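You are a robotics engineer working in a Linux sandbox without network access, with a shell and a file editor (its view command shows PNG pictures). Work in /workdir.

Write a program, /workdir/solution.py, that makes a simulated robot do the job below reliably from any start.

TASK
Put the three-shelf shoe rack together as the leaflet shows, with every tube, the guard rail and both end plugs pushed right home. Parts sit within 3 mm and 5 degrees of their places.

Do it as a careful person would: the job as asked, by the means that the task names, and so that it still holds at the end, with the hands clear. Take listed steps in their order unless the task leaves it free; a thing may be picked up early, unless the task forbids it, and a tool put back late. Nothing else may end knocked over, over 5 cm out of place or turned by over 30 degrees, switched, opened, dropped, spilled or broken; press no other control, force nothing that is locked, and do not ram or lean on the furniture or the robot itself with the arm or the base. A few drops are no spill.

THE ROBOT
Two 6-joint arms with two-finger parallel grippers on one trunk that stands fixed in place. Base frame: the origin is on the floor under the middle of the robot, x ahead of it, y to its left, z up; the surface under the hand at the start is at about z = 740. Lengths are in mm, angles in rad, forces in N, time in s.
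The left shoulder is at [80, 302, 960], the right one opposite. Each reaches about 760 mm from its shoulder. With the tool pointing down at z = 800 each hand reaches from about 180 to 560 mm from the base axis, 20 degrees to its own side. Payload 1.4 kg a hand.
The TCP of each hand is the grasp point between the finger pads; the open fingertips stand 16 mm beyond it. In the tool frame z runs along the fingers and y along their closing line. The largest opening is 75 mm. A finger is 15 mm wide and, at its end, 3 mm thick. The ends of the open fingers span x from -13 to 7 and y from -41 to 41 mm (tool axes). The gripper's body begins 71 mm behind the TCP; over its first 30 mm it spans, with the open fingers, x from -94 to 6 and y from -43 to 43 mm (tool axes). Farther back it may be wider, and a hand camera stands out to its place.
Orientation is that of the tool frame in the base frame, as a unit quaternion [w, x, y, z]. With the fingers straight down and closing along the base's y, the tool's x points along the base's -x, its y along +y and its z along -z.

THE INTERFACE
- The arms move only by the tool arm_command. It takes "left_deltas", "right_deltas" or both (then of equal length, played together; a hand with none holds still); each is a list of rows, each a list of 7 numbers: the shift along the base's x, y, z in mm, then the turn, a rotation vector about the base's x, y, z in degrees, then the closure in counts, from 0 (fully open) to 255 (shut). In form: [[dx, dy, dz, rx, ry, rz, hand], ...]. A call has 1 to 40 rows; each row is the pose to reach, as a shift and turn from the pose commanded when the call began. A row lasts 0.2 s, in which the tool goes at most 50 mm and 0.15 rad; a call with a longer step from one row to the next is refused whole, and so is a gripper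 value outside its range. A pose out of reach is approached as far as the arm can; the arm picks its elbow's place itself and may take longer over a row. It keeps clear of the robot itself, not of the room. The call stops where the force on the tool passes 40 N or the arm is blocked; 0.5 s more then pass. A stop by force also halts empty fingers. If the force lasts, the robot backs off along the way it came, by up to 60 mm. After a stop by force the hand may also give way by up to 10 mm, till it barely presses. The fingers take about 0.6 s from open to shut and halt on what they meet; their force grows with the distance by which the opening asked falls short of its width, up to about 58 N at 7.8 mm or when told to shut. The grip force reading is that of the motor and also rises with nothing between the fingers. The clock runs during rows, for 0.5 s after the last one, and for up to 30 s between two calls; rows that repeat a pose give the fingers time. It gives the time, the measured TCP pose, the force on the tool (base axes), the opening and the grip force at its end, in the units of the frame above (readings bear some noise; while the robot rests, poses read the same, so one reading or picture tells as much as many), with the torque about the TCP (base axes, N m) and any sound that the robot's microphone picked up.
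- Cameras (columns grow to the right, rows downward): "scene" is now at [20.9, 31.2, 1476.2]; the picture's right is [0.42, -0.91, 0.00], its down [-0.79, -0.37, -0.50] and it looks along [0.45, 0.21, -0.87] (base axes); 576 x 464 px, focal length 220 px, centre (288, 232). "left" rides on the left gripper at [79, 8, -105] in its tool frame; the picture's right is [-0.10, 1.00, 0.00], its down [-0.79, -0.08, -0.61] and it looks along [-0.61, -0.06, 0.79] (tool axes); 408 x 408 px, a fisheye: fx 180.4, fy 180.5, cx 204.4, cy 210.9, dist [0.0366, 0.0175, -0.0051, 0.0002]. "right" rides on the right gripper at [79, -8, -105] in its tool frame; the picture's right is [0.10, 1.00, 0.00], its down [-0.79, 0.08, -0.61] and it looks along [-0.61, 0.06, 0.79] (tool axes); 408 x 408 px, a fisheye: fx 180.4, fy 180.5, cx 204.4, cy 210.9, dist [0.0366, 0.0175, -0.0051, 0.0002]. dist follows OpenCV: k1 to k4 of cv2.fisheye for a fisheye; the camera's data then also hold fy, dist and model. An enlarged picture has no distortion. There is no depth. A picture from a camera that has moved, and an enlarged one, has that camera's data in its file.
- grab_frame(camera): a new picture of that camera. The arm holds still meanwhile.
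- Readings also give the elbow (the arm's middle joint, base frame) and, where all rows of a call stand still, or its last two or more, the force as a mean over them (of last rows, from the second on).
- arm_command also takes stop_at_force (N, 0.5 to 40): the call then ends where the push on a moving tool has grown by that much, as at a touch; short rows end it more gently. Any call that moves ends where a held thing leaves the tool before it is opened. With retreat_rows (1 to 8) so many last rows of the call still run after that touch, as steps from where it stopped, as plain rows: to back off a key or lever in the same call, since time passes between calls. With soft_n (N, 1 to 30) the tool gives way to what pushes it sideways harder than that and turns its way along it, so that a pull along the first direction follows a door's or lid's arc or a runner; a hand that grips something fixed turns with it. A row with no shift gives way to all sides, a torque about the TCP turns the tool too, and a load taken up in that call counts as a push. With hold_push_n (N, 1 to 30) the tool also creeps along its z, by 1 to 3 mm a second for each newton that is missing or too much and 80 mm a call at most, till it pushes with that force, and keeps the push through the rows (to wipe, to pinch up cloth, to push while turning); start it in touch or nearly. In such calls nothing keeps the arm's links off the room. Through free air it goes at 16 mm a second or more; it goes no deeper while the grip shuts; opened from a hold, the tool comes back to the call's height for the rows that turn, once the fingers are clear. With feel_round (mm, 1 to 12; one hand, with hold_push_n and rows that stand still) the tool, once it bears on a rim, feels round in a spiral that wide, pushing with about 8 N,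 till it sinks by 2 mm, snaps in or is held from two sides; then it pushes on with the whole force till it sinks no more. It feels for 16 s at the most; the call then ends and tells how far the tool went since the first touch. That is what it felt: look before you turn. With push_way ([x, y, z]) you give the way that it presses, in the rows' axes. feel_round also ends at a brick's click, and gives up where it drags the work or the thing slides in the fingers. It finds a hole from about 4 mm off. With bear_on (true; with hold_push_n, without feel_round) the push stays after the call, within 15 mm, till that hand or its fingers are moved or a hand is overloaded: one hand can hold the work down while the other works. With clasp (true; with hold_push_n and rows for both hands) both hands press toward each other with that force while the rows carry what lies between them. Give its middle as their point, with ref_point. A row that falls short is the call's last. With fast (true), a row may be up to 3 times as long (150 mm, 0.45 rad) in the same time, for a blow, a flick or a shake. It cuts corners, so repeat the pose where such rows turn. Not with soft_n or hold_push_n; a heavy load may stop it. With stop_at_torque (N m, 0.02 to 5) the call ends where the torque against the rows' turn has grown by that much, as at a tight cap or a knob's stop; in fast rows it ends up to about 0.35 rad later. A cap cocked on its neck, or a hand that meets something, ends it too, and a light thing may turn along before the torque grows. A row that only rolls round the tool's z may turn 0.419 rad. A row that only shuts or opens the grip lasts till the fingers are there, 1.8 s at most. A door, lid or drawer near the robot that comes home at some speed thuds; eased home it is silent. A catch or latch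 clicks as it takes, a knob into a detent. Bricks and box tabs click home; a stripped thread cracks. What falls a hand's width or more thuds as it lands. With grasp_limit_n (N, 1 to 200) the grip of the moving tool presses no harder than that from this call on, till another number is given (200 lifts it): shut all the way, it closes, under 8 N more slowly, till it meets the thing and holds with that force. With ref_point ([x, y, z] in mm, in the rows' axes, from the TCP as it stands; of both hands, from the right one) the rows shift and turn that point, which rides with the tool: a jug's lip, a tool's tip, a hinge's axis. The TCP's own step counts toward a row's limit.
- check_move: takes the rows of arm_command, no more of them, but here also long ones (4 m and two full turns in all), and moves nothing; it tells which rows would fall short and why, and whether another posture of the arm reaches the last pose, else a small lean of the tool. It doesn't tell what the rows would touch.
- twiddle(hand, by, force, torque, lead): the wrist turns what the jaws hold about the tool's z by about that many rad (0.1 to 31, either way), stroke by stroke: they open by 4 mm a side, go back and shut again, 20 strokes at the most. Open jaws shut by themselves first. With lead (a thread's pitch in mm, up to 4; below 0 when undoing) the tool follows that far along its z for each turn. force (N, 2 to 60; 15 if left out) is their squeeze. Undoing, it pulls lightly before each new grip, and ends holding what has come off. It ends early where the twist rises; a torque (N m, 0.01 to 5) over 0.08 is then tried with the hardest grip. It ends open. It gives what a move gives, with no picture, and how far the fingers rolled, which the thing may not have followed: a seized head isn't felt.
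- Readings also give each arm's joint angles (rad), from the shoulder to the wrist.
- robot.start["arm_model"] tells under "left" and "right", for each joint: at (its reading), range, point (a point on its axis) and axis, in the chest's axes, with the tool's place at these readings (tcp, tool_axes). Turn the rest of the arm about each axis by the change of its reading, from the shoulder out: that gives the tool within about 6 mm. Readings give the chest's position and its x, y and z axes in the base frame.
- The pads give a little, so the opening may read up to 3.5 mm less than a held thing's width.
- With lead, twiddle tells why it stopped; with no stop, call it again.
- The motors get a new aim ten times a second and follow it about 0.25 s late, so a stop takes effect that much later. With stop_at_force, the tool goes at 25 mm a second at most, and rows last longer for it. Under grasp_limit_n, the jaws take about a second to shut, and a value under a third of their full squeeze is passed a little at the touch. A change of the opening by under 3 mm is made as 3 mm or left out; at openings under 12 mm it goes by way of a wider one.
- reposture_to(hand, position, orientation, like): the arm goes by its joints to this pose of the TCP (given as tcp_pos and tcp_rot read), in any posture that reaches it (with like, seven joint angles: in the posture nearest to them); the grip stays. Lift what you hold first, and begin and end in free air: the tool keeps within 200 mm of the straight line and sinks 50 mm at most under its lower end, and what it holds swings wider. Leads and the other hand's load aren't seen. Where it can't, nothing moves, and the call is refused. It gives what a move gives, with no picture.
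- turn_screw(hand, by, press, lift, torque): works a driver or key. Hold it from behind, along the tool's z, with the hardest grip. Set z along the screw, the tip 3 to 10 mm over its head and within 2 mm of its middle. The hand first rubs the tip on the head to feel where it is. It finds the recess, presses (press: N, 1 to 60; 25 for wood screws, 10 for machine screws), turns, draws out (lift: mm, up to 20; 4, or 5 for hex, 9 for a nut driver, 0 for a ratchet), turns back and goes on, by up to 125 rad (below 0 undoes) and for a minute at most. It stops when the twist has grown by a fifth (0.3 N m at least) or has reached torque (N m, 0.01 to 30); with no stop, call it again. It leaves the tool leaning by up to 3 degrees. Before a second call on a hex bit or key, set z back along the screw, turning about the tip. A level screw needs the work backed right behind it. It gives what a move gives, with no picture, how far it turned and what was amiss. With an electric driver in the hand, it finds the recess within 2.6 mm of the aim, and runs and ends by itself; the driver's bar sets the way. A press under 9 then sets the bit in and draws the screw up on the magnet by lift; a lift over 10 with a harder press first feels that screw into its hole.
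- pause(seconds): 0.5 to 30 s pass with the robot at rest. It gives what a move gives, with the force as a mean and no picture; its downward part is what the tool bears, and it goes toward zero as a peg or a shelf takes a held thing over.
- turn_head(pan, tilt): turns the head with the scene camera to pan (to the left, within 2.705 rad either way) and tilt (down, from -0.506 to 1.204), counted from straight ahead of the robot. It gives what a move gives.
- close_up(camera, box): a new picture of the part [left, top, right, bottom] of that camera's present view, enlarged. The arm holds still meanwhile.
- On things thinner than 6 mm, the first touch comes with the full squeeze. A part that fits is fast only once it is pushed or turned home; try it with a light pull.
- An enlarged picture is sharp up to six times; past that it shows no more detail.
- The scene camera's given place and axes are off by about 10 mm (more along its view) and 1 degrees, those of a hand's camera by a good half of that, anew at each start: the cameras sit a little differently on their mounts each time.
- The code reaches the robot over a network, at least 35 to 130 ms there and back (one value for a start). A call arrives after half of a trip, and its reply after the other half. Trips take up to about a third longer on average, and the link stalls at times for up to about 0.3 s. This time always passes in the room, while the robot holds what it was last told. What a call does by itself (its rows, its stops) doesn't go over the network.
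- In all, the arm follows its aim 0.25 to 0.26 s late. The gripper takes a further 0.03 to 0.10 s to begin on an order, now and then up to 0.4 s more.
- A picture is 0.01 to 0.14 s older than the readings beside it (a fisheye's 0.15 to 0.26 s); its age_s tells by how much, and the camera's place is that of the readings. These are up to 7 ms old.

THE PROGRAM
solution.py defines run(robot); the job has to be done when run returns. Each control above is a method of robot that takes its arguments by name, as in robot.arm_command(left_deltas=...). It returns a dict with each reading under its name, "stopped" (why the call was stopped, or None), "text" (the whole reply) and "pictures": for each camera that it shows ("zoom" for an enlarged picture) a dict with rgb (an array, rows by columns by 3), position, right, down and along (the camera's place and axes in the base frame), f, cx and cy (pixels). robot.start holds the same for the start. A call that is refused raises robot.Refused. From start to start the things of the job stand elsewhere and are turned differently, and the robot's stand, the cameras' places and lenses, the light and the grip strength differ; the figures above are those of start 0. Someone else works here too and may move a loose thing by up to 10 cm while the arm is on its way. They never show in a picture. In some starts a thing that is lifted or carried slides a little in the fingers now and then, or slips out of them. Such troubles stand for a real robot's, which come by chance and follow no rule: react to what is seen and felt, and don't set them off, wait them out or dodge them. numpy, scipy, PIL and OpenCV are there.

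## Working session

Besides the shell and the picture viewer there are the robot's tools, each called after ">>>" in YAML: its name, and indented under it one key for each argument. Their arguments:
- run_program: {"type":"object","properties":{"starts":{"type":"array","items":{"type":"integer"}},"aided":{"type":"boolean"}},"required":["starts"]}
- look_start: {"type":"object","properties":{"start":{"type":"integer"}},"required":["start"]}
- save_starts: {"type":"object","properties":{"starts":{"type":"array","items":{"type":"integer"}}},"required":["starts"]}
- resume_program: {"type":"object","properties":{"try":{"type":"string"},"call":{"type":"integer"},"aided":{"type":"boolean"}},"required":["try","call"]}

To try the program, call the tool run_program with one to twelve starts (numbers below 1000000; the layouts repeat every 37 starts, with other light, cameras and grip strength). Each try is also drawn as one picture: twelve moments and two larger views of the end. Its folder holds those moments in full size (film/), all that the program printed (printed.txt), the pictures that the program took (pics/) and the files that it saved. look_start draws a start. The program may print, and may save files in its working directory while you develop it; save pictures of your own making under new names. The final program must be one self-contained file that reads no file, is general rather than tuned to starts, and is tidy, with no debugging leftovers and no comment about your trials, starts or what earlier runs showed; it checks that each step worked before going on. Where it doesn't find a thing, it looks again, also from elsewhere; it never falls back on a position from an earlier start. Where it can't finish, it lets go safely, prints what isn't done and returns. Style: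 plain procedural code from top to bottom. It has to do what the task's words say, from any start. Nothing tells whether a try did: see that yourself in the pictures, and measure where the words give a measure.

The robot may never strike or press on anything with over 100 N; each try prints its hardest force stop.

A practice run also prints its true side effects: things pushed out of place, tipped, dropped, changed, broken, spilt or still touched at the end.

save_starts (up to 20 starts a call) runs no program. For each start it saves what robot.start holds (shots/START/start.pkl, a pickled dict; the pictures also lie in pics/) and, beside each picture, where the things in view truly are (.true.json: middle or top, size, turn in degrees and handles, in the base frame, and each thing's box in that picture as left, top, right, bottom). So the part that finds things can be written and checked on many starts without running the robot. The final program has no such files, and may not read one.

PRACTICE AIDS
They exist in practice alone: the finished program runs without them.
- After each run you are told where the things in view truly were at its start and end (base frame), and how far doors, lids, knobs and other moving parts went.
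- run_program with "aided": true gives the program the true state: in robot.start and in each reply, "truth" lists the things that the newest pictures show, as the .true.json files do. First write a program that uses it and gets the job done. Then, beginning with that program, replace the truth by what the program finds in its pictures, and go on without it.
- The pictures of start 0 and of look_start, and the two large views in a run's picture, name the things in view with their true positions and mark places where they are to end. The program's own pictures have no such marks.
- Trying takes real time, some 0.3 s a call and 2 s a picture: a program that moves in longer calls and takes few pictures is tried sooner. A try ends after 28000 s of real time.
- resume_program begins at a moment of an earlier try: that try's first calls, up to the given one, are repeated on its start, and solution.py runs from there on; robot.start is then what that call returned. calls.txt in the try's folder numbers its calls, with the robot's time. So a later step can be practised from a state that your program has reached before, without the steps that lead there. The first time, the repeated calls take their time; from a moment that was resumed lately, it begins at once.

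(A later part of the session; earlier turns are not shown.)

```bash
cd /workdir && sed -n 900,1270p src/steps.py
```

```text
def place_shelf(level):
    if len(S['rack']) == level:
        seat = shelf_seat(level)
        hover = shift(z=SOCKET_DEPTH + 30) @ seat
        if not S['left']['held']:
            take_shelf(hover, seat)
        travel('left', tool_for('left', hover), 22)
        lower_shelf(level)
        let_go('left', 28)
        S['rack'].append(seat)
        map_things()
        draw_away('left', 35 * UP - 20 * where('left')[:3, 2], 12)
    seat_shelf(level)


# ---------------------------------------------------------------- the guard rail

RAIL_LOAD = 0.6, np.array([0, 0, -10.0]), np.array([[x, 0, 0, 8.0] for x in range(-200, 201, 20)]
                                                   + [[end * HALF_LENGTH, 0, z, 8] for end in (-1, 1) for z in range(-70, 0, 15)])
RAIL_TIPS = np.array([[-HALF_LENGTH, 0, -RAIL_HEIGHT], [HALF_LENGTH, 0, -RAIL_HEIGHT]])


def see_rail(belief, lowest, skip):
    """Work the rail's bar, and its legs down to `lowest` under it, into a belief. Gives the picture of each leg that was seen."""
    pictures = [None, None]
    for n in (1, 0):
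        tip, top = RAIL_TIPS[n], RAIL_TIPS[n] * [1, 1, 0]
        picture = close_view('scene', put(belief['T'], [top, tip - 15 * UP, 0.5 * top]), 25)
        see_sides(belief, picture, 0.45 * top, 0.85 * top, TUBE_RADIUS, skip)
        if see_sides(belief, picture, top - 30 * UP, top - (lowest - 2) * UP, TUBE_RADIUS, skip):
            pictures[n] = picture
            if lowest == RAIL_HEIGHT:
                see_end(belief, picture, tip, -UP, TUBE_RADIUS, skip, plain=True)
    return pictures


def see_held_rail(hand):
    belief = held_belief(hand, 2.5, 1.5)
    T = belief['T']  # DEV
    pictures = see_rail(belief, RAIL_HEIGHT, named('rack'))
    told('held rail', belief, T, *RAIL_TIPS)  # DEV
    seen_held(hand, belief['T'])
    return pictures


def far_sockets():
    return np.array([socket(2, end_sockets(2, end)[1]) for end in ends_from_right(2)])


def rail_seat(mouths):
    return flat(*mouths.mean(0) + (RAIL_HEIGHT - SOCKET_DEPTH) * UP, np.arctan2(*(mouths[1] - mouths[0])[1::-1]))


def insert_rail():
    mouths, taken = far_sockets(), S['left']['held']
    for _ in range(4):
        for _ in range(5):
            S['left']['held'] = taken
            for mouth, picture in zip(mouths, see_held_rail('left')):
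                seen, score = find_ring(picture, picture['from'], mouth, 5, *SOCKET_MOUTH[:3]) if picture else (mouth, 0)
                note('  mouth', seen - mouth, score)  # DEV
                mouth[:] = seen if score > SOCKET_MOUTH[3] else mouth
            seat = rail_seat(mouths)
            above = shift(z=SOCKET_DEPTH + 8) @ seat
            misses = put(held_at('left'), RAIL_TIPS) - put(above, RAIL_TIPS)
            note('rail misses', misses.ravel())  # DEV
            if np.abs(misses[:, :2]).max() < 1.5 and np.abs(misses[:, 2]).max() < 3.5:
                break
            line('left', tool_for('left', above), min(8, 0.5 + np.abs(misses).max() / 3))
        line('left', tool_for('left', shift(z=4) @ seat), 2.5, touch=True)
        depths = (mouths - put(held_at('left'), RAIL_TIPS))[:, 2]
        note('rail half', (put(held_at('left'), RAIL_TIPS) - mouths).ravel())  # DEV
        if depths.min() > 3:
            line('left', tool_for('left', shift(z=-8) @ seat), 4, touch=True)
            press('left', -5 * UP, hold=2)
            note('rail down', (put(held_at('left'), RAIL_TIPS) - mouths).ravel())  # DEV
            return
        line('left', tool_for('left', shift(z=6) @ above), 5)
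    raise Failed('the rail does not go into its sockets')


def see_standing_rail():
    """Bring the pose of the rail on the board up to date. Says how far it has moved."""
    old = S['rail']
    belief = dict(T=old, cov=spread([12, 3, 1], [1.5, 0.1, 1]))
    seen = see_rail(belief, RAIL_HEIGHT - 20, ['rail'])
    told('rail stands', belief, old)  # DEV
    if not any(seen):
        raise Failed('the rail is not to be seen')
    S['rail'] = belief['T']
    map_things()
    return np.linalg.norm(S['rail'][:3, 3] - old[:3, 3])


def take_rail(hover, seat):
    """Lift the rail with the right hand and pass it to the left one, which takes the middle of its bar."""
    if S['rail'] is None:
        raise Failed('the rail is not to be found')
    see_standing_rail()
    T = S['rail']
    grips = [(abs(pitch - 10) / 300 + beyond / 100, tool(np.zeros(3), -90, pitch, 90) @ shift(z=-beyond)) for pitch in (0, 5, 10, 15) for beyond in (0, 5)]
    taking, worth = easiest(grips, lambda G, least: ease('left', [hover @ G, seat @ G], 26, least=least), -99)
    picks = [(along / 600 + abs(pitch - 60) / 300, tool([-along, 0, 0], 0, pitch)) for along in range(110, 171, 15) for pitch in range(40, 91, 10)]
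    giving, w2 = easiest(picks, lambda G, least: ease('right', [T @ G, shift(z=100) @ T @ G], 26, skip=['rail'], least=least), -99)
    note('rail grips', twist(taking), worth, giving[:3, 3], np.degrees(np.arcsin(-giving[2, 2])), w2)  # DEV
    giving, plan = plan_hand_over([giving], [(taking, taking @ shift(z=-45))], RAIL_LOAD, 26)
    grip('right', T, T @ giving, shift(z=40) @ T @ giving, 26, TUBE_WIDTH, lambda: see_standing_rail() < 5)
    S['rail'] = None
    take_up('right', T, RAIL_LOAD)
    line('right', tool_for('right', shift(z=35) @ T), 8)
    rise('right', 70, 20)
    hand_over(*plan, 26, TUBE_WIDTH, see_held_rail, rigid(turn([np.pi / 2, 0, 0]), 16 * UP))


def guard_heights():
    """How far the bar of the rail on the rack is above its seat, at either end."""
    seat, heights = rail_seat(far_sockets()), []
    for top in RAIL_TIPS * [1, 1, 0]:
        belief = dict(T=seat, cov=spread([0.1, 0.5, 6], [1, 1, 0.1]))
        if not see_sides(belief, close_view('scene', put(seat, [top, 0.45 * top]), 30), 0.45 * top, 0.85 * top, TUBE_RADIUS, list(S['boxes']), 0.5):
            S['guard'] = None
            raise Failed('the rail does not stand on the rack')
        told('guard', belief, seat, 0.65 * top)  # DEV
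        heights.append(put(belief['T'], 0.65 * top)[2] - seat[2, 3])
    return np.array(heights)


def place_rail():
    see_rack()
    if S['guard'] is None:
        seat = rail_seat(far_sockets())
        hover = shift(z=SOCKET_DEPTH + 16) @ seat
        if not S['left']['held']:
            take_rail(hover, seat)
        travel('left', tool_for('left', hover), 25)
        insert_rail()
        line('left', shift(z=0.5) @ where('left'), 5, touch=True)
        let_go('left', 26)
        S['guard'] = seat
        map_things()
        back_off('left')
    for _ in range(4):
        park('left')
        see_rack()
        heights = guard_heights()
        if heights.max() < 2:
            return
        note('MISHAP rail is not down', heights)  # DEV
        press_on(put(S['guard'], [0.3 * RAIL_TIPS[heights.argmax(), 0], 0, heights.mean() + TUBE_RADIUS]), 8)
    raise Failed('the rail does not go right down')


# ---------------------------------------------------------------- the plugs

PLUG_LOAD = 0.05, np.zeros(3), np.array([[0, 0, -8, 8.0], [0, 0, -20, 5]])
PLUG_TIP = np.array([0, 0, -PLUG_LENGTH])
PLUG_STEM = PLUG_LENGTH - PLUG_HEAD
PLUG_WIDTH = (12.5, 15.6)


def plug_seating(mouth, pitch, least=-9.0):
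    """Best tool pose that seats a plug, held at this pitch, in the socket at `mouth`, and its worth."""
    out, view = bearing('left', mouth), np.degrees(np.arctan2(*(mouth - S['scene'][:3, 3])[1::-1]))
    places = [(abs(yaw) / 300 + max(0, 30 - abs(out + yaw - view)) / 100, corner_at(mouth + 2 * UP, out + yaw, pitch)) for yaw in range(-48, 49, 12)]
    return easiest(places, lambda G, least: ease('left', [G, shift(z=PLUG_STEM + 14) @ G], 28, skip=named('rack'), least=least), least)


def plan_plug(T, mouth):
    """Tool pose that grips the plug at T by its head, so that it can be seated at `mouth`."""
    plans = {}

    def rate(pitch, least):
        picks = [(abs(yaw) / 400, corner_at(T[:3, 3] - (PLUG_HEAD - 2) * UP, bearing('left', T[:3, 3]) + yaw, pitch)) for yaw in range(-75, 76, 15)]
        plans[pitch], picking = easiest(picks, lambda G, least: ease('left', [G, shift(z=30) @ G], 28, skip=['board'], least=least), least)
        place, placing = plug_seating(mouth, pitch, least)
        return -9 if plans[pitch] is None or place is None else min(picking, placing)

    pitch, worth = easiest([(abs(pitch - 48) / 300, pitch) for pitch in range(33, 76, 3)], rate, -0.3)
    if pitch is None:
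        raise Failed('no plug can be brought to a socket')
    note('plan plug', pitch, worth)  # DEV
    return plans[pitch]


def see_standing_plug(T):
    belief = dict(T=T, cov=spread([2.5, 2.5, 0.01], 0.01))
    seen = see_plug(belief, close_view('scene', [T[:3, 3]], 25), list(S['boxes']))
    told('plug', belief, T)  # DEV
    return belief['T'] if seen else T


def plug_is_there(T):
    """Check a standing plug with the hand's camera, and let the arm learn from it."""
    picture = close_view('left', put(T, [[0, 0, 0], PLUG_TIP]), 16)
    belief = dict(T=T, cov=spread(2.7, 0.01))
    there = see_plug(belief, picture, ['board'])
    if there:
        learn_point('left', picture, put(T, -PLUG_HEAD * UP), put(belief['T'], -PLUG_HEAD * UP))
    told('there', belief, T)  # DEV
    return there


def see_plug_over(mouth):
    """Measure the held plug against a socket, with the hand's camera and the scene camera."""
    top = held_at('left')[:3, 3]
    near, far = close_view('left', [mouth - 3 * UP, top], 14), close_view('scene', [mouth, top], 16)
    sight_mouth('left', near, mouth, SOCKET_MOUTH)
    belief = held_belief('left', [1.5, 1, 2], [0.5, 3, 0.5])
    T = belief['T']  # DEV
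    see_plug_tip(belief, near)
    see_end(belief, near, -PLUG_HEAD * UP, -UP, PLUG_RADIUS, named('rack'))
    add_arm_doubt(belief, 'left')
    see_plug_tip(belief, far)
    told('held plug', belief, T, PLUG_TIP)  # DEV
    seen_held('left', belief['T'])
    held_truth('plug', [0, 0, -12.5])  # DEV


def insert_plug(mouth):
    for offset in ((0, 0), (0, 0), (2, 0), (-2, 0), (0, 2), (0, -2)):
        see_plug_over(mouth)
        tip = put(S['left']['held']['pose'], PLUG_TIP)
        at_mouth = shift(*mouth + [*offset, 0] - put(where('left'), tip)) @ where('left')
        line('left', shift(z=7) @ at_mouth, 5)
        e = settle('left', shift(z=5) @ at_mouth, tip)
        line('left', shift(z=-PLUG_STEM - 4) @ at_mouth, 3, touch=True)
        way = put(where('left'), tip) - mouth
        note('insert', e, way)  # DEV
        if way[2] < -4 and np.hypot(*way[:2]) < 5.5:
            return
        line('left', shift(z=14 - way[2]) @ where('left'), 6)
        line('left', shift(z=14) @ at_mouth, 6)
    raise Failed('a plug does not go into its socket')


def take_plug(mouth):
    if not S['plugs']:
        raise Failed('a plug is not to be found')
    n = int(np.argmin([misses_at(T) for T in S['plugs']]))
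    T = see_standing_plug(S['plugs'][n])
    G = plan_plug(T, mouth)
    grip('left', T, G, shift(z=30) @ G, 28, PLUG_WIDTH, lambda: plug_is_there(T))
    del S['plugs'][n]
    take_up('left', T, PLUG_LOAD)
    line('left', shift(z=30) @ where('left'), 8)


def plug_height(mouth):
    """How far the plug in a socket is above its seat, or None if none shows there."""
    T = shift(*mouth + PLUG_HEAD * UP)
    picture = close_view('scene', [mouth, T[:3, 3]], 22)
    belief = dict(T=T, cov=spread([0.7, 0.7, 4], 0.01))
    seen = see_plug(belief, picture, list(S['boxes']))
    head, sleeve = sample(picture, put(picture['from'], mouth + np.multiply.outer([[3, 5, 7, 9], [-14, -18, -22, -26]], UP)))[0].max(2)
    note('  dark', head, sleeve)  # DEV
    told('cap', belief, T)  # DEV
    return belief['T'][2, 3] - T[2, 3] if seen and np.median(head) < 0.6 * np.median(sleeve) else None


def place_plug(end):
    k = end_sockets(2, end)[0]
    if not S['left']['held']:
        take_plug(socket(2, k))
    place, _ = plug_seating(socket(2, k), np.degrees(np.arcsin(-S['left']['held']['pose'][2, 2])), -99)
    travel('left', shift(z=PLUG_STEM + 14) @ place)
    insert_plug(socket(2, k))
    line('left', shift(z=0.5) @ where('left'), 5, touch=True)
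    let_go('left', 28)
    line('left', shift(z=25) @ place, 8)
    height = 0
    for force in (10, 15, 22):
        press_on(socket(2, k) + (PLUG_HEAD + height) * UP, force)
        park('left')
        see_rack()
        height = plug_height(socket(2, k))
        if height is None:
            break
        if height < 2:
            return S['caps'].append(end)
    raise Failed('a plug does not sit in its socket')


def place_plugs():
    S['plugs'] = find_plugs(board_pictures(), S['board'], 2 - len(S['caps']) - in_hand(PLUG_LOAD))
    for end in ends_from_right(2):
        if end not in S['caps']:
            place_plug(end)


# ---------------------------------------------------------------- the whole job

def clear_hands():
    """Take both hands out of the way, opening an empty one that is close to something."""
    for hand in ('right', 'left'):
        arm = S[hand]
        if hand == 'right' and arm['held']:
            put_down(hand)
        if not arm['held'] and clearance(hand, arm['q'], arm['gap']) < 25 or not arm['held'] and arm['closure'] == 255:
            fingers(hand, 30)
            back_off(hand, 50)
        park(hand)


def find_loose_shelves():
    """Look for the shelves that are neither in the rack nor in a hand."""
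    count = 3 - len(S['rack']) - in_hand(SHELF_LOAD)
    if count:
        guesses = [T for T in search_print(whole_view('scene'), RIM_Z) if off_rack(T[:3, 3])]
        found = [see_shelf_on(T, RIM_Z, rough=True) for T in guesses[:count]]
        S['loose'] = sorted((levelled(T) for T in found if T is not None), key=lambda T: -T[1, 3])


def take_stock():
    """After a mishap, look anew where everything is."""
    clear_hands()
    see_rack()
    level = len(S['rack']) - 1
    find_loose_shelves()
    if level < 2:
        count_posts(level)
        look_at_board()
    elif S['guard'] is None and not in_hand(RAIL_LOAD):
        S['rail'] = find_bar(board_pictures(), (S['board'][0] - 100, S['board'][1] + 10), np.mean(S['board'][2:]) - 13)
    map_things()


def carry_out(step, *arguments):
    """Work at a step of the leaflet, taking stock after every mishap."""
    for attempt in range(6):
        try:
            if attempt:
                take_stock()
            return step(*arguments)
        except Exception as mishap:
            note('MISHAP', mishap if isinstance(mishap, Failed) else traceback.format_exc())  # DEV
            last = mishap
    raise last


def run(robot):
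    S.update(robot=robot, lenses=robot.start['pictures'], boxes={}, chance=np.random.default_rng(0))
    for hand in ('left', 'right'):
        start_arm(hand)
    steps = [('the base shelf', bring_base_near),
             ('the lower tubes', place_tubes, 0), ('the lower panels', place_panels, 0), ('the middle shelf', place_shelf, 1),
             ('the upper tubes', place_tubes, 1), ('the upper panels', place_panels, 1), ('the top shelf', place_shelf, 2),
             ('the guard rail', place_rail), ('the end plugs', place_plugs)]
    try:
        get_ready()
        check('ready')  # DEV
        while steps:
            carry_out(*steps[0][1:])
            check(steps[0][0].split(' ', 1)[1].replace(' ', '_'))  # DEV
            del steps[0]
        print('The rack is put together.')
    except Exception as mishap:
        note('STOP', mishap if isinstance(mishap, Failed) else traceback.format_exc())  # DEV
        print(f"Stopped, as {mishap}. Not done: {', '.join(step[0] for step in steps)}.")
    for hand in ('left', 'right'):
        try:
            if S[hand]['held']:
                put_down(hand)
            park(hand)
        except Exception as mishap:
            print(f'The {hand} hand stays where it is, as {mishap}.')
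```

```bash
cd /workdir && cat src/shelves.py && cat src/dev.py && cat tmp/x3.py tmp/f12.py tmp/i1.py
```

```text
# ---------------------------------------------------------------- the shelves
# A shelf's frame lies in the plane of its socket rims, with x along its length.

RIM_Z = 778.0
HALF_LENGTH, HALF_WIDTH = 211.4, 114.1
SOCKETS = np.array([[a * HALF_LENGTH, b * HALF_WIDTH, 0.0] for a in (-1, 1) for b in (-1, 1)])
PRINT_FACE = shift(z=-5.1)
PRINT_HALF = (180.0, 95.0)


def table_map(picture, z, spacing):
    """The table as seen from above at height z; rows run along y, columns along x."""
    points = grid(60, 1000, -450, 1050, spacing, z)
    return sample(picture, put(eye('scene'), points))[0], points


def vivid(colours):
    """Which colours are the blue, the red or the yellow of the print."""
    r, g, b = np.moveaxis(colours + 5, -1, 0)
    return ((b > 1.45 * r) | (r > 1.9 * g) | (g > 2.2 * b)) & (colours.max(-1) > 50)


def clear_shelf_guess(picture):
    """Rough pose of the shelf whose blue print shows best as a whole."""
    colours, points = table_map(picture, RIM_Z - 5, 3.0)
    printed = cv2.morphologyEx(vivid(colours).astype(np.uint8), cv2.MORPH_CLOSE, np.ones((9, 9), np.uint8))
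    guesses = []
    for outline in cv2.findContours(printed, cv2.RETR_EXTERNAL, cv2.CHAIN_APPROX_SIMPLE)[0]:
        (i, j), sides, angle = cv2.minAreaRect(outline)
        yaw = np.radians(angle + 90 * (sides[1] > sides[0]))
        miss = np.abs(3.0 * np.sort(sides) - [206, 370]).sum()
        guesses.append((miss, flat(*(points[0, 0, :2] + 3.0 * np.array([i, j])), RIM_Z, (yaw + np.pi / 2) % np.pi - np.pi / 2)))
    return [T for miss, T in sorted(guesses, key=lambda guess: guess[0]) if miss < 70]


def shelf_by_sockets(T):
    """Exact pose of a shelf from its four socket rims, and the pictures used."""
    C, found, pictures = eye('scene'), [], []
    for end in (SOCKETS[:2], SOCKETS[2:]):
        picture = close_view('scene', put(T, np.r_[end, end * [-0.1, 1, 1]]), 25)
        pictures.append(picture)
        for socket in end:
            centre, score = find_ring(picture, C @ T, socket, 24)
            if score < 0.68:
                return None, pictures
            found.append((picture, socket, pixels(picture, put(C @ T, centre))))
    x, _, left = fit(lambda x: np.concatenate([pixels(p, put(C @ T @ nudge(x), socket)) - seen for p, socket, seen in found]),
                     spread(30, 3), 0.3)
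    return (T @ nudge(x) if np.abs(left).max() < 1.0 else None), pictures


def search_print(picture, z, near=None, reach=160.0):
    """Rough poses of flat shelves at rim height z, best first, from a scene picture."""
    spacing = 4.0
    colours, points = table_map(picture, z - 5, spacing / 2)
    image = detail(cv2.resize(colours, None, fx=0.5, fy=0.5, interpolation=cv2.INTER_AREA), 8)
    copy = S['print']
    small = cv2.GaussianBlur(copy['rgb'], (0, 0), 3)
    found = []
    for yaw in np.radians(np.arange(0, 360, 5)):
        if near is not None and np.cos(yaw - yaw_of(near)) < 0.6:
            continue
        local = put(inv(flat(0, 0, 0, yaw)), grid(-204, 204, -204, 204, spacing))[..., :2]
        mask = (np.abs(local) < copy['half'] - 4).all(2).astype(np.float32)
        u = ((local + copy['half']) / copy['spacing']).astype(np.float32)
        model = detail(cv2.remap(small, u[..., 0], u[..., 1], cv2.INTER_LINEAR, borderMode=cv2.BORDER_REFLECT), 8) * mask[..., None]
        energy = cv2.matchTemplate((image ** 2).sum(2), mask, cv2.TM_CCORR).clip(0)
        size = (model ** 2).sum()
        score = cv2.matchTemplate(image, model, cv2.TM_CCORR) / np.sqrt(size * (energy + 0.1 * size))
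        for _ in range(3):
            j, i = np.unravel_index(score.argmax(), score.shape)
            centre = points[0, 0, :2] + 205 + spacing * np.array([i, j])
            if near is None or np.linalg.norm(centre - near[:2, 3]) < reach:
                found.append((score[j, i], flat(*centre, z, yaw)))
            score[max(j - 40, 0):j + 40, max(i - 40, 0):i + 40] = -1
    best = []
    for score, T in sorted(found, key=lambda f: -f[0]):
        if score > 0.3 and all(np.linalg.norm(T[:2, 3] - B[:2, 3]) > 200 for B in best):
            note('search', round(score, 2), T[:2, 3], np.degrees(yaw_of(T)))  # DEV
            best.append(T)
    return best


def see_shelf(T, prior, rough=False):
    """Pose of a shelf near T from the scene camera, or None."""
    picture = close_view('scene', face_points(T @ PRINT_FACE, S['print']), 20 if rough else 5)
    if picture is None:
        return None
    face, count = track_print([picture], T @ PRINT_FACE, S['print'], prior, rough)
    note('see_shelf', count, twist(face @ inv(PRINT_FACE)) * [1, 1, 1, 57.3, 57.3, 57.3])  # DEV
    return face @ inv(PRINT_FACE) if count >= 14 else None


def levelled(T):
    return flat(*T[:2, 3], T[2, 3], yaw_of(T))


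def survey_shelves():
    """Learn the print from a shelf in clear view, find all three, and level the table frame on them."""
    picture = whole_view('scene')
    for guess in clear_shelf_guess(picture):
        first, pictures = shelf_by_sockets(guess)
        if first is not None:
            break
    else:
        return None
    S['print'] = learn_print(pictures, first @ PRINT_FACE, *PRINT_HALF)
    shelves = [see_shelf(T, spread(25, 3), True) for T in search_print(picture, first[2, 3])[:3]]
    if len(shelves) < 3 or any(T is None for T in shelves):
        return None
    corners = np.vstack([put(T, SOCKETS * 0.7) for T in shelves])
    normal = np.linalg.svd(corners - corners.mean(0))[2][2]
    level = about(S['scene'][:3, 3], np.cross(normal * np.sign(normal[2]), UP))
    level = shift(z=RIM_Z - put(level, corners)[:, 2].mean()) @ level
    S['scene'] = level @ S['scene']
    note('level', put(level, corners)[:, 2] - RIM_Z)  # DEV
    shelves = [see_shelf_on(levelled(level @ T), RIM_Z) for T in shelves]
    return None if any(T is None for T in shelves) else sorted(shelves, key=lambda T: T[1, 3])


def see_shelf_on(T, z, rough=False):
    """Pose of a shelf that is known to lie level with its rims at height z."""
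    return see_shelf(flat(*T[:2, 3], z, yaw_of(T)), spread([20, 20, 0.01], [0.001, 0.001, 4]), rough)


# ---------------------------------------------------------------- DEV
import pickle, time, traceback, copy as _copy
np.set_printoptions(precision=2, suppress=True, linewidth=200)
DEV = dict(n=0, log=[], t=0.0, trace=[], truth={}, sees=[], marks=[], last='')
PLAIN = ('t', '_tcp_pos', '_tcp_rot', '_contact_force', '_torque', '_finger_gap', '_grip_force', '_joint angles', '_elbow', 'chest position', 'chest axes', 'head pan, tilt', 'truth')
def note(*a):
    DEV['trace'].append(f"[{DEV['n']} {DEV['t']:.0f}s] " + ' '.join(f'{v:.2f}' if isinstance(v, (float, np.floating)) else str(v) for v in a))
def record(name, arguments, reply):
    DEV['n'] += 1; DEV['t'] = reply.get('t', DEV['t']); DEV['reply'] = reply
    e = dict(n=DEV['n'], name=name, args={k: v for k, v in arguments.items() if 'deltas' not in k})
    if reply.get('pictures'):
        p = list(reply['pictures'].values())[0]
        e['pic'] = {k: v for k, v in p.items() if k != 'rgb'}; e['pic']['eye'] = arguments.get('camera')
        try: e['C'] = eye(arguments['camera']); e['tool'] = {h: where(h) for h in ('left', 'right')}
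        except Exception: pass
    if reply.get('truth'):
        e['truth'] = reply['truth']; DEV['truth'] = reply['truth']
    if 'left_tcp_pos' in reply:
        e['rows'] = {k: v[-1] for k, v in arguments.items() if 'deltas' in k}; e['cmd0'] = {h: S[h]['command'] for h in ('left', 'right') if h in S}
        e['r'] = {k: v for k, v in reply.items() if k not in ('pictures', 'text', 'truth')}
        ex = [l for l in reply['text'].split('\n') if l.split(':')[0].replace('left', '').replace('right', '') not in PLAIN and 'joints allow' not in l and 'mean force' not in l and 'stops so far' not in l]
        if ex or reply['stopped']: note('  !', name, reply['stopped'], ex)
    DEV['log'].append(e)
def state(tag, h='left'):
    r = DEV['reply']
    note(tag, h, where(h)[:3, 3], 'lag', chain(h, S[h]['q'])[0][:3, 3] - S[h]['command'][:3, 3], 'F', np.array(r.get(h + '_mean force', S[h]['force'])), 'T', r.get(h + '_torque'), 'gap', S[h]['gap'], 'pitch', np.degrees(np.arcsin(-where(h)[2, 2])))
def truth(name, near=None):
    T = DEV['truth']; T = T['things'] if isinstance(T, dict) else T
    T = [t for t in T if name in t['name']]
    if near is not None: T = sorted(T, key=lambda t: np.linalg.norm(np.subtract(t['centre'][:len(near)], near)))[:1]
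    return T
def tr(name, near):
    for t in truth(name, near): note('   TRUE', t['name'], t['centre'], 'yaw', t['yaw'], 'tilt', t['tilt'], t['foot_top_z'])
def dump(tag='state'):
    pickle.dump(({k: v for k, v in S.items() if k != 'robot'}, DEV['n']), open(tag + '.pkl', 'wb'))
def restore(robot, path):
    s, n = pickle.load(open(path, 'rb')); S.update(s); S['robot'] = robot; DEV['n'] = n; S.setdefault('chance', np.random.default_rng(0))
    for h in ('left', 'right'): S[h]['lengths'] = arm_lengths(S[h])
    if 'pictures' not in robot.start or 'arm_model' not in robot.start or len(robot.start['pictures']) < 3:
        robot.start['pictures'] = S['lenses']
def finish():
    open('trace.txt', 'w').write('\n'.join(DEV['trace']) + '\n'); pickle.dump(DEV['log'], open('log.pkl', 'wb'))
    try: dump('end')
    except Exception: pass
def run(robot):
    DEV['truth'] = robot.start.get('truth') or {}
    try: main(robot)
    except Exception:
        note(traceback.format_exc()); print(traceback.format_exc()[-600:])
    finally: finish()
def true_frame():
    """table-from-true, from the three shelves"""
    A = np.array([T[:2, 3] for T in S['rack'] + S['loose']]); B = np.array([truth('shelf', a)[0]['centre'][:2] for a in A])
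    a, b = (A - A.mean(0)) @ [1, 1j], (B - B.mean(0)) @ [1, 1j]
    R = turn([0, 0, np.angle((a * b.conj()).sum())])
    S['true'] = rigid(R, np.r_[A.mean(0), 0] - R @ np.r_[B.mean(0), 0])
    note('true frame', twist(S['true']), put(S['true'], np.c_[B, B[:, 0] * 0])[:, :2] - A)
def true_at(name, near):
    near = put(inv(S['true']), np.r_[near, 0][:3])[:len(near)]
    t = (truth(name, near) + [dict(name='none', centre=[0, 0, 0], yaw=0, tilt=0, foot_top_z=0)])[0]
    return put(S['true'], t['centre']), t
def trt(name, near):
    p, t = true_at(name, near); note('   TRUE', t['name'], p, 'yaw', t['yaw'] + np.degrees(yaw_of(S['true'])), 'tilt', t['tilt'], t['foot_top_z'])
def knobs():
    return eval(open('/workdir/tmp/knobs.txt').read())
def told(tag, belief, T, *points):
    points = points or [np.zeros(3)]
    note(tag, '|'.join(DEV['sees']), 'turn', np.degrees(twist(inv(T) @ belief['T'])[3:]), *[f"moved {put(belief['T'], p) - put(T, p)} sd {np.sqrt(np.diag(point_doubt(belief, p))).round(1)}" for p in points])
    DEV['sees'] = []
    if DEV['log']: DEV['log'][-1].setdefault('told', []).append((tag, belief['T'], T))
def held_truth(name, centre):
    if DEV['truth'] and 'true' in S:
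        T = held_at('left'); p, t = true_at(name, put(T, centre))
        note('   TRUE held', name, p - put(T, centre), 'tilt', t['tilt'], 'believed', np.degrees(np.arccos(min(1, T[2, 2]))))
def check(tag):
    if DEV['truth'] and tag == 'ready': true_frame()
    dump(tag); note('CHECK', tag, 'at call', DEV['n'], 'real', round(time.time() - DEV['t0']))
def go_on(robot, path, first):
    restore(robot, path)
    steps = [('base_shelf', bring_base_near), ('lower_tubes', place_tubes, 0), ('lower_panels', place_panels, 0), ('middle_shelf', place_shelf, 1),
             ('upper_tubes', place_tubes, 1), ('upper_panels', place_panels, 1), ('top_shelf', place_shelf, 2), ('guard_rail', place_rail), ('end_plugs', place_plugs)]
    for s in steps[first] if isinstance(first, slice) else steps[first:]:
        carry_out(*s[1:]); check(s[0])
DEV['t0'] = time.time()
def main(robot):
    go_on(robot, '/workdir/runs/044_start89/upper_tubes.pkl', slice(5, 6))
# plans of all steps from a run's ready state: what run[:dx_M:dy_R] ...
exec(open('/workdir/o2.py').read())
import time
class Done(Exception): pass
def stop(*a): raise Done
lift_shelf=grip=stop
def see_rack(): return 0
def see_loose_shelf(n): return 0
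def see_standing_rail(): return 0
what=sys.argv[1]
for spec in sys.argv[2:]:
    run,dx,dxM,dyR,foot=(spec.split(':')+['0']*4)[:5]; dx,dxM,dyR,foot=map(float,(dx,dxM,dyR,foot))
    load_state(run+'/ready.pkl'); DEV['trace']=[]
    S['left']['x'][FOOT][0]+=foot
    for kind in ('panels','tubes','loose','rack'): S[kind]=[shift(x=dx)@T for T in S[kind]]
    S['rail']=shift(x=dx)@S['rail']; S['board']=np.array(S['board'])+[dx,dx,0,0]; S['work']=np.array(S['work'])+[dx,dx,0,0]
    S['rack']=[shift(x=dxM)@S['rack'][0]]; S['loose'][1]=shift(y=dyR)@S['loose'][1]; map_things()
    def attempt(tag,f,*a):
        t=time.time(); DEV['trace']=[]; r=None
        try: r=f(*a)
        except Failed as e: note('FAILED',e)
        except Done: pass
        if tag in what: print('  ',tag,round(time.time()-t,1),*[l[7:] for l in DEV['trace']])
        return r
    print(spec)
    for _ in range(4):
        pl=base_place()
        if pl is None: break
        r=attempt('b',plan_base,S['rack'][0],pl) if 'b' in what else None
        S['rack']=[r[1][-1] if r else pl]; map_things()
    for level in (0,1):
        for k in [k for end in ends_from_right(level) for k in end_sockets(level, end)[::-1]]:
            r=attempt('t',plan_tube,level,k) if 't' in what else None
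            del S['tubes'][r[0] if r else int(np.argmax([T[1,3] for T in S['tubes']]))]; S['posts'].append((level,k)); map_things()
        for end in ends_from_right(level):
            r=attempt('p',plan_panel,panel_seat(level,end)) if 'p' in what else None
            del S['panels'][r[0] if r else 0]; S['walls'].append((level,end)); map_things()
        seat=shelf_seat(level+1)
        if 's' in what: attempt('s',take_shelf,shift(z=SOCKET_DEPTH+30)@seat,seat)
        S['rack'].append(seat); del S['loose'][0]; map_things()
    seat=rail_seat(far_sockets())
    if 'r' in what: attempt('r',take_rail,shift(z=34)@seat,seat)
    x=S['rail'][0,3]+38; S['rail']=None; S['guard']=seat; map_things()
    if 'g' in what:
      for y in (180,260):
        for end in ends_from_right(2): attempt('g',plan_plug,shift(x,y+S['board'][2]-115,778),socket(2,end_sockets(2,end)[0]))
exec(open('/workdir/o2.py').read())
run=sys.argv[1]; ns=list(map(int,sys.argv[2:]))
P={p['n']:p for p in pics(run)}
ims=[]
for n in ns:
    if n in P:
        im=P[n]['rgb']; s=420/max(im.shape[:2]); im=cv2.resize(im,None,fx=s,fy=s,interpolation=cv2.INTER_AREA)
        cv2.putText(im,f"{n} {P[n]['eye']}",(3,14),0,0.5,(0,255,0)); ims.append(im)
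tile(ims,4)
```

```bash
cd /workdir && cat src/see.py
```

```text
# ---------------------------------------------------------------- cameras

def camera_pose(picture):
    axes = np.c_[picture['right'], picture['down'], picture['along']]
    return rigid(Rotation.from_matrix(axes).as_matrix(), picture['position'])


def eye(name):
    """Camera-from-table transform, as well as it is known now."""
    return inv(S['scene'] if name == 'scene' else camera_of(name))


def pixels(picture, v):
    """Where points in the camera's frame show in a picture."""
    v = np.asarray(v, float)
    if picture.get('model') == 'fisheye':
        r = np.hypot(v[..., 0], v[..., 1]) + 1e-9
        angle = np.arctan2(r, v[..., 2])
        scale = angle * np.polyval([*picture['dist'][::-1], 1], np.minimum(angle, 1.6) ** 2) / r
    else:
        scale = 1 / np.maximum(v[..., 2], 1e-3)
    return np.stack([picture['f'] * scale * v[..., 0] + picture['cx'],
                     picture.get('fy', picture['f']) * scale * v[..., 1] + picture['cy']], -1)


def rays(picture, u):
    x = (u[..., 0] - picture['cx']) / picture['f']
    y = (u[..., 1] - picture['cy']) / picture.get('fy', picture['f'])
    r = np.hypot(x, y) + 1e-9
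    if picture.get('model') == 'fisheye':
        t = np.linspace(0, 1.6, 400)
        angle = np.interp(r, t * np.polyval([*picture['dist'][::-1], 1], t ** 2), t)
    else:
        angle = np.arctan(r)
    return np.stack([x / r * np.sin(angle), y / r * np.sin(angle), np.cos(angle)], -1)


def on_plane(picture, T, u):
    """Where pixels meet the xy plane of T (camera-from-plane), in T's coordinates."""
    X = inv(T)
    d = rays(picture, u) @ X[:3, :3].T
    t = -X[2, 3] / np.where(np.abs(d[..., 2]) < 1e-9, 1e-9, d[..., 2])
    return X[:3, 3] + d * np.where(t > 0, t, 1e6)[..., None]


def sample(picture, v):
    """Colours at a 2-D array of points in the camera's frame, and which are in view."""
    u = np.clip(pixels(picture, v) - 0.5, -1e4, 1e4).astype(np.float32)
    height, width = picture['rgb'].shape[:2]
    inside = (u[..., 0] > 1) & (u[..., 0] < width - 2) & (u[..., 1] > 1) & (u[..., 1] < height - 2)
    colours = cv2.remap(picture['rgb'].astype(np.float32), u[..., 0], u[..., 1], cv2.INTER_CUBIC,
                        borderMode=cv2.BORDER_REPLICATE)
    return colours.clip(0, 255), inside


def grid(x0, x1, y0, y1, spacing, z=0.0):
    x, y = np.meshgrid(np.arange(x0, x1 + 1e-6, spacing), np.arange(y0, y1 + 1e-6, spacing))
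    return np.stack([x, y, np.full_like(x, z)], -1)


def whole_view(name):
    picture = call('grab_frame', camera=name)['pictures'][name]
    picture['from'] = eye(name) if 'scene' in S else None
    return picture


def close_view(name, points, margin=8.0):
    """Enlarged picture round some points of the table frame, or None if they are out of view."""
    lens = S['lenses'][name]
    size = np.array(lens['rgb'].shape[1::-1])
    v = put(eye(name), np.reshape(points, (-1, 3)))
    v = v[v[:, 2] > 0.42 * np.linalg.norm(v, axis=1)]
    u = pixels(lens, v)
    u = u[(u > 0).all(1) & (u < size).all(1)]
    if not len(u):
        return None
    pad = margin * lens['f'] / (v[:, 2] if name == 'scene' else np.linalg.norm(v, axis=1)).min()
    middle, half = (u.min(0) + u.max(0)) / 2, np.maximum(np.ptp(u, axis=0) / 2 + pad, 14)
    border = 0 if name == 'scene' else 7
    low, high = np.maximum(middle - half, border), np.minimum(middle + half, size - border)
    picture = call('close_up', camera=name, box=[int(round(b)) for b in (*low, *high)])['pictures']['zoom']
    picture['eye'], picture['from'] = name, eye(name)
    return picture


def peak(score):
    """Sub-pixel place of the best score, and that score; -1 if it lies on the border."""
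    j, i = np.unravel_index(np.argmax(score), score.shape)
    if not (0 < j < score.shape[0] - 1 and 0 < i < score.shape[1] - 1):
        return np.array([i, j], float), -1.0
    w = score[j - 1:j + 2, i - 1:i + 2].astype(float)
    slope = np.array([w[1, 2] - w[1, 0], w[2, 1] - w[0, 1]]) / 2
    mixed = (w[2, 2] + w[0, 0] - w[0, 2] - w[2, 0]) / 4
    bend = np.array([[w[1, 2] + w[1, 0] - 2 * w[1, 1], mixed], [mixed, w[2, 1] + w[0, 1] - 2 * w[1, 1]]])
    return np.array([i, j]) + np.clip(-np.linalg.solve(bend - 1e-9 * np.eye(2), slope), -1, 1), score[j, i]


def ring_scores(picture, T, centre, reach, radius, wall, spacing, outer, arc=1.0):
    """How well a rim round a dark bore fits at every place near `centre` in the xy plane of T."""
    k = int(round(reach / spacing))
    n = k + int((radius + wall) / spacing) + 2
    colours, inside = sample(picture, put(T, grid(-n, n, -n, n, 1) * spacing + centre))
    light = np.log(colours.max(2) + 15)

    def at(r, angle):
        M = np.float32([[1, 0, n - k + r * np.cos(angle) / spacing], [0, 1, n - k + r * np.sin(angle) / spacing]])
        return cv2.warpAffine(light, M, (2 * k + 1, 2 * k + 1), flags=cv2.INTER_LINEAR | cv2.WARP_INVERSE_MAP)
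    score = 0
    for angle in (np.arange(24) - 11.5) * arc * np.pi / 12:
        rim = at(radius, angle)
        score = score + np.tanh((rim - at(radius - wall, angle)) / 0.25)
        score = score + outer * np.tanh((rim - at(radius + wall, angle)) / 0.25)
    return score / 24 / (1 + outer) * inside[n - k:n + k + 1, n - k:n + k + 1]


def find_ring(picture, T, centre, reach, radius=6.8, wall=1.9, outer=0.6, arc=1.0):
    centre = np.array(centre, float)
    for reach, spacing in ((reach, 0.5), (1.5, 0.25)):
        scores, k = ring_scores(picture, T, centre, reach, radius, wall, spacing, outer, arc), round(reach / spacing)
        tops = np.argwhere((scores == cv2.dilate(scores, np.ones((3, 3), np.uint8)))[1:-1, 1:-1]) + 1
        if not len(tops):
            return centre, -1.0
        j, i = max(tops, key=lambda u: scores[tuple(u)] - 0.12 * ((u - k) ** 2).sum() / k ** 2)
        u, score = peak(scores[j - 1:j + 2, i - 1:i + 2])
        centre[:2] += (u - 1 + [i, j] - k) * spacing
    return centre, score


# ---------------------------------------------------------------- prints

def learn_print(pictures, T, half_x, half_y, spacing=0.6):
    """Flat copy of a printed face (table-from-face T), from pictures that show it."""
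    total, weight = 0, 1e-6
    for picture in pictures:
        colours, inside = sample(picture, put(eye(picture['eye']) @ T, grid(-half_x, half_x, -half_y, half_y, spacing)))
        share = np.minimum(cv2.distanceTransform(inside.astype(np.uint8), cv2.DIST_L2, 3), 40)[..., None]
        total, weight = total + colours * share, weight + share
    return dict(rgb=(total / weight).astype(np.float32), half=np.array([half_x, half_y]), spacing=spacing)


def detail(image, size):
    image = np.sqrt(image.astype(np.float32).clip(0))
    return cv2.GaussianBlur(image, (0, 0), 0.8) - cv2.GaussianBlur(image, (0, 0), size)


def match_print(picture, T, copy, reach, half=11, shrink=1):
    """Points of a print (camera-from-face T) and the pixels where they are truly seen."""
    height, width = np.array(picture['rgb'].shape[:2]) // shrink
    image = cv2.resize(picture['rgb'][:height * shrink, :width * shrink], (width, height), interpolation=cv2.INTER_AREA)
    fine = (grid(0, 2 * width - 1, 0, 2 * height - 1, 1)[..., :2] + 0.5) * shrink / 2
    place = on_plane(picture, T, fine)[..., :2]
    inside = (np.abs(place) < copy['half']).all(2)
    nothing = np.zeros((0, 3)), np.zeros((0, 2))
    if inside.sum() < 2000:
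        return nothing
    place = ((place + copy['half']) / copy['spacing']).clip(-1e4, 1e4).astype(np.float32)
    footprint = np.median(np.minimum(*[np.linalg.norm(np.gradient(place, axis=a), axis=2)[inside] for a in (0, 1)]))
    source = cv2.GaussianBlur(copy['rgb'], (0, 0), max(0.3, 0.5 * footprint))
    model = cv2.remap(source, place[..., 0], place[..., 1], cv2.INTER_LINEAR, borderMode=cv2.BORDER_REPLICATE)
    model = detail(cv2.resize(model, (width, height), interpolation=cv2.INTER_AREA), 0.6 * half)
    image = cv2.copyMakeBorder(detail(image, 0.6 * half), reach, reach, reach, reach, cv2.BORDER_CONSTANT)
    usable = cv2.erode(inside[::2, ::2].astype(np.uint8), np.ones((2 * half + 1,) * 2, np.uint8), borderValue=0)
    stride = max(2 * half // 3, int(np.sqrt(usable.sum() / 120)))
    expected, seen = [], []
    for j, i in np.argwhere(usable[::stride, ::stride]) * stride:
        patch = model[j - half:j + half + 1, i - half:i + half + 1]
        weak, strong = np.linalg.eigvalsh(np.cov(np.diff(patch, axis=1)[1:].ravel(), np.diff(patch, axis=0)[:, 1:].ravel()))
        if weak < max(0.004, 0.06 * strong):
            continue
        window = image[j - half:j + half + 1 + 2 * reach, i - half:i + half + 1 + 2 * reach]
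        u, score = peak(cv2.matchTemplate(window, patch, cv2.TM_CCOEFF_NORMED))
        if score > 0.62:
            expected.append([i, j])
            seen.append(u - reach + [i, j])
    if not seen:
        return nothing
    return on_plane(picture, T, (np.array(expected) + 0.5) * shrink), (np.array(seen) + 0.5) * shrink


def agreeing(picture, T, points, seen, within):
    """The matches that are displaced alike, so that stray ones are left out."""
    if len(points) < 4:
        return points[:0], seen[:0]
    moved = seen - pixels(picture, put(T, points))
    apart = np.linalg.norm(seen[:, None] - seen, axis=2)
    alike = np.linalg.norm(moved[:, None] - moved, axis=2) < within + 0.07 * apart
    keep = alike[alike.sum(1).argmax()]
    return points[keep], seen[keep]


def fit(misses, prior, tolerance):
    """Small pose change that brings the misses (pixels) to zero, its information, and the misses left."""
    weight = np.linalg.cholesky(np.linalg.inv(prior)).T
    x = np.zeros(6)
    scales = np.array([0.1, 0.1, 0.1, 3e-4, 3e-4, 3e-4])
    for wide in (8, 4, 2, 1, 1, 1):
        r = misses(x)
        J = np.array([misses(x + d) - r for d in np.diag(scales)]).T / scales
        w = 1 / (tolerance ** 2 + (r / wide) ** 2)
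        information = J.T @ (J * w[:, None])
        x = x - np.linalg.solve(information + weight.T @ weight, J.T @ (w * r) + weight.T @ weight @ x)
    return x, information, misses(x)


def spread(mm, degrees):
    return np.diag(np.r_[np.broadcast_to(mm, 3), np.radians(np.broadcast_to(degrees, 3))] ** 2)


def face_points(T, copy):
    return put(T, grid(-copy['half'][0], copy['half'][0], -copy['half'][1], copy['half'][1], 15).reshape(-1, 3))


def track_print(pictures, T, copy, prior, rough=False):
    """Pose of a printed face near T, and the number of patches that bear it out."""
    count = 0
    for reach, shrink, tolerance in ((14, 3, 2.0), (6, 2, 1.0), (3, 1, 0.35))[0 if rough else 1:]:
        found = []
        for picture in pictures:
            C = eye(picture['eye'])
            points, seen = match_print(picture, C @ T, copy, reach, 11 if shrink == 1 else 8, shrink)
            found.append((picture, C, *agreeing(picture, C @ T, points, seen, 2.5 * shrink)))
        if sum(len(f[2]) for f in found) < 6:
            count = 0
            continue
        x, _, left = fit(lambda x: np.concatenate([(pixels(p, put(C @ T @ nudge(x), points)) - seen).ravel()
                                                   for p, C, points, seen in found]), prior, tolerance)
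        T = T @ nudge(x)
        count = int((np.linalg.norm(left.reshape(-1, 2), axis=1) < 2 * tolerance).sum())
    return T, count


def learn_point(hand, picture, point, seen):
    """Teach the arm that its camera shows a known point of the table frame where it had placed `seen`."""
    C, pixel = picture['from'], pixels(picture, put(picture['from'], seen))
    x, information, _ = fit(lambda x: pixels(picture, put(inv(nudge(x)) @ C, point)) - pixel, spread(30, 0.01), 0.25 * picture['f'] / put(C, point)[2])
    learn_arm(hand, inv(C) @ nudge(x), np.linalg.inv(information + np.linalg.inv(spread(100, 30))))
    picture['from'] = eye(hand)


def locate_hand(hand, faces, rough=False):
    """Find the hand's camera against shelf prints at known places and teach that to the arm."""
    copy, C = S['print'], eye(hand)
    H = camera_slopes(hand)
    prior = 4 * H @ S[hand]['cov'] @ H.T + spread(1.0, 0.15)
    start = C

    def improve(pairs, reach, shrink, tolerance):
        found = []
        for picture, T in pairs:
            points, seen = match_print(picture, C @ T, copy, reach, 11 if reach < 5 else 8, shrink)
            points, seen = agreeing(picture, C @ T, points, seen, 2.5 * shrink)
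            found.append((picture, put(T, points), seen))
        if sum(len(f[1]) for f in found) < 8:
            return C, None, 0
        x, information, left = fit(lambda x: np.concatenate([(pixels(p, put(inv(nudge(x)) @ start, points)) - seen).ravel()
                                                             for p, points, seen in found]), prior, tolerance)
        good = int((np.linalg.norm(left.reshape(-1, 2), axis=1) < 2 * tolerance).sum())
        return inv(nudge(x)) @ start, information, good

    if rough:
        picture = whole_view(hand)
        for reach, tolerance in ((24, 2.0), (6, 0.7)):
            C, _, good = improve([(picture, T) for T in faces], reach, 1, tolerance)
    pairs = []
    for T in faces:
        points = face_points(T, copy)
        v = put(C, points)
        points = points[v[:, 2] > 0.58 * np.linalg.norm(v, axis=1)]
        if len(points) > 40 and len(pairs) < 2:
            pairs.append((close_view(hand, points, 0), T))
    pairs = [pair for pair in pairs if pair[0] is not None]
    C, _, good = improve(pairs, 7, 2, 1.0)
    C, information, good = improve(pairs, 3, 1, 0.35)
    note('locate', hand, len(pairs), good, twist(start @ inv(C)) * [1, 1, 1, 57.3, 57.3, 57.3])  # DEV
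    if good < 15:
        return False
    learn_arm(hand, inv(C), np.linalg.inv(information * 12 / good + np.linalg.inv(spread(30, 5))) + spread(0.1, 0.015))
    return True
```

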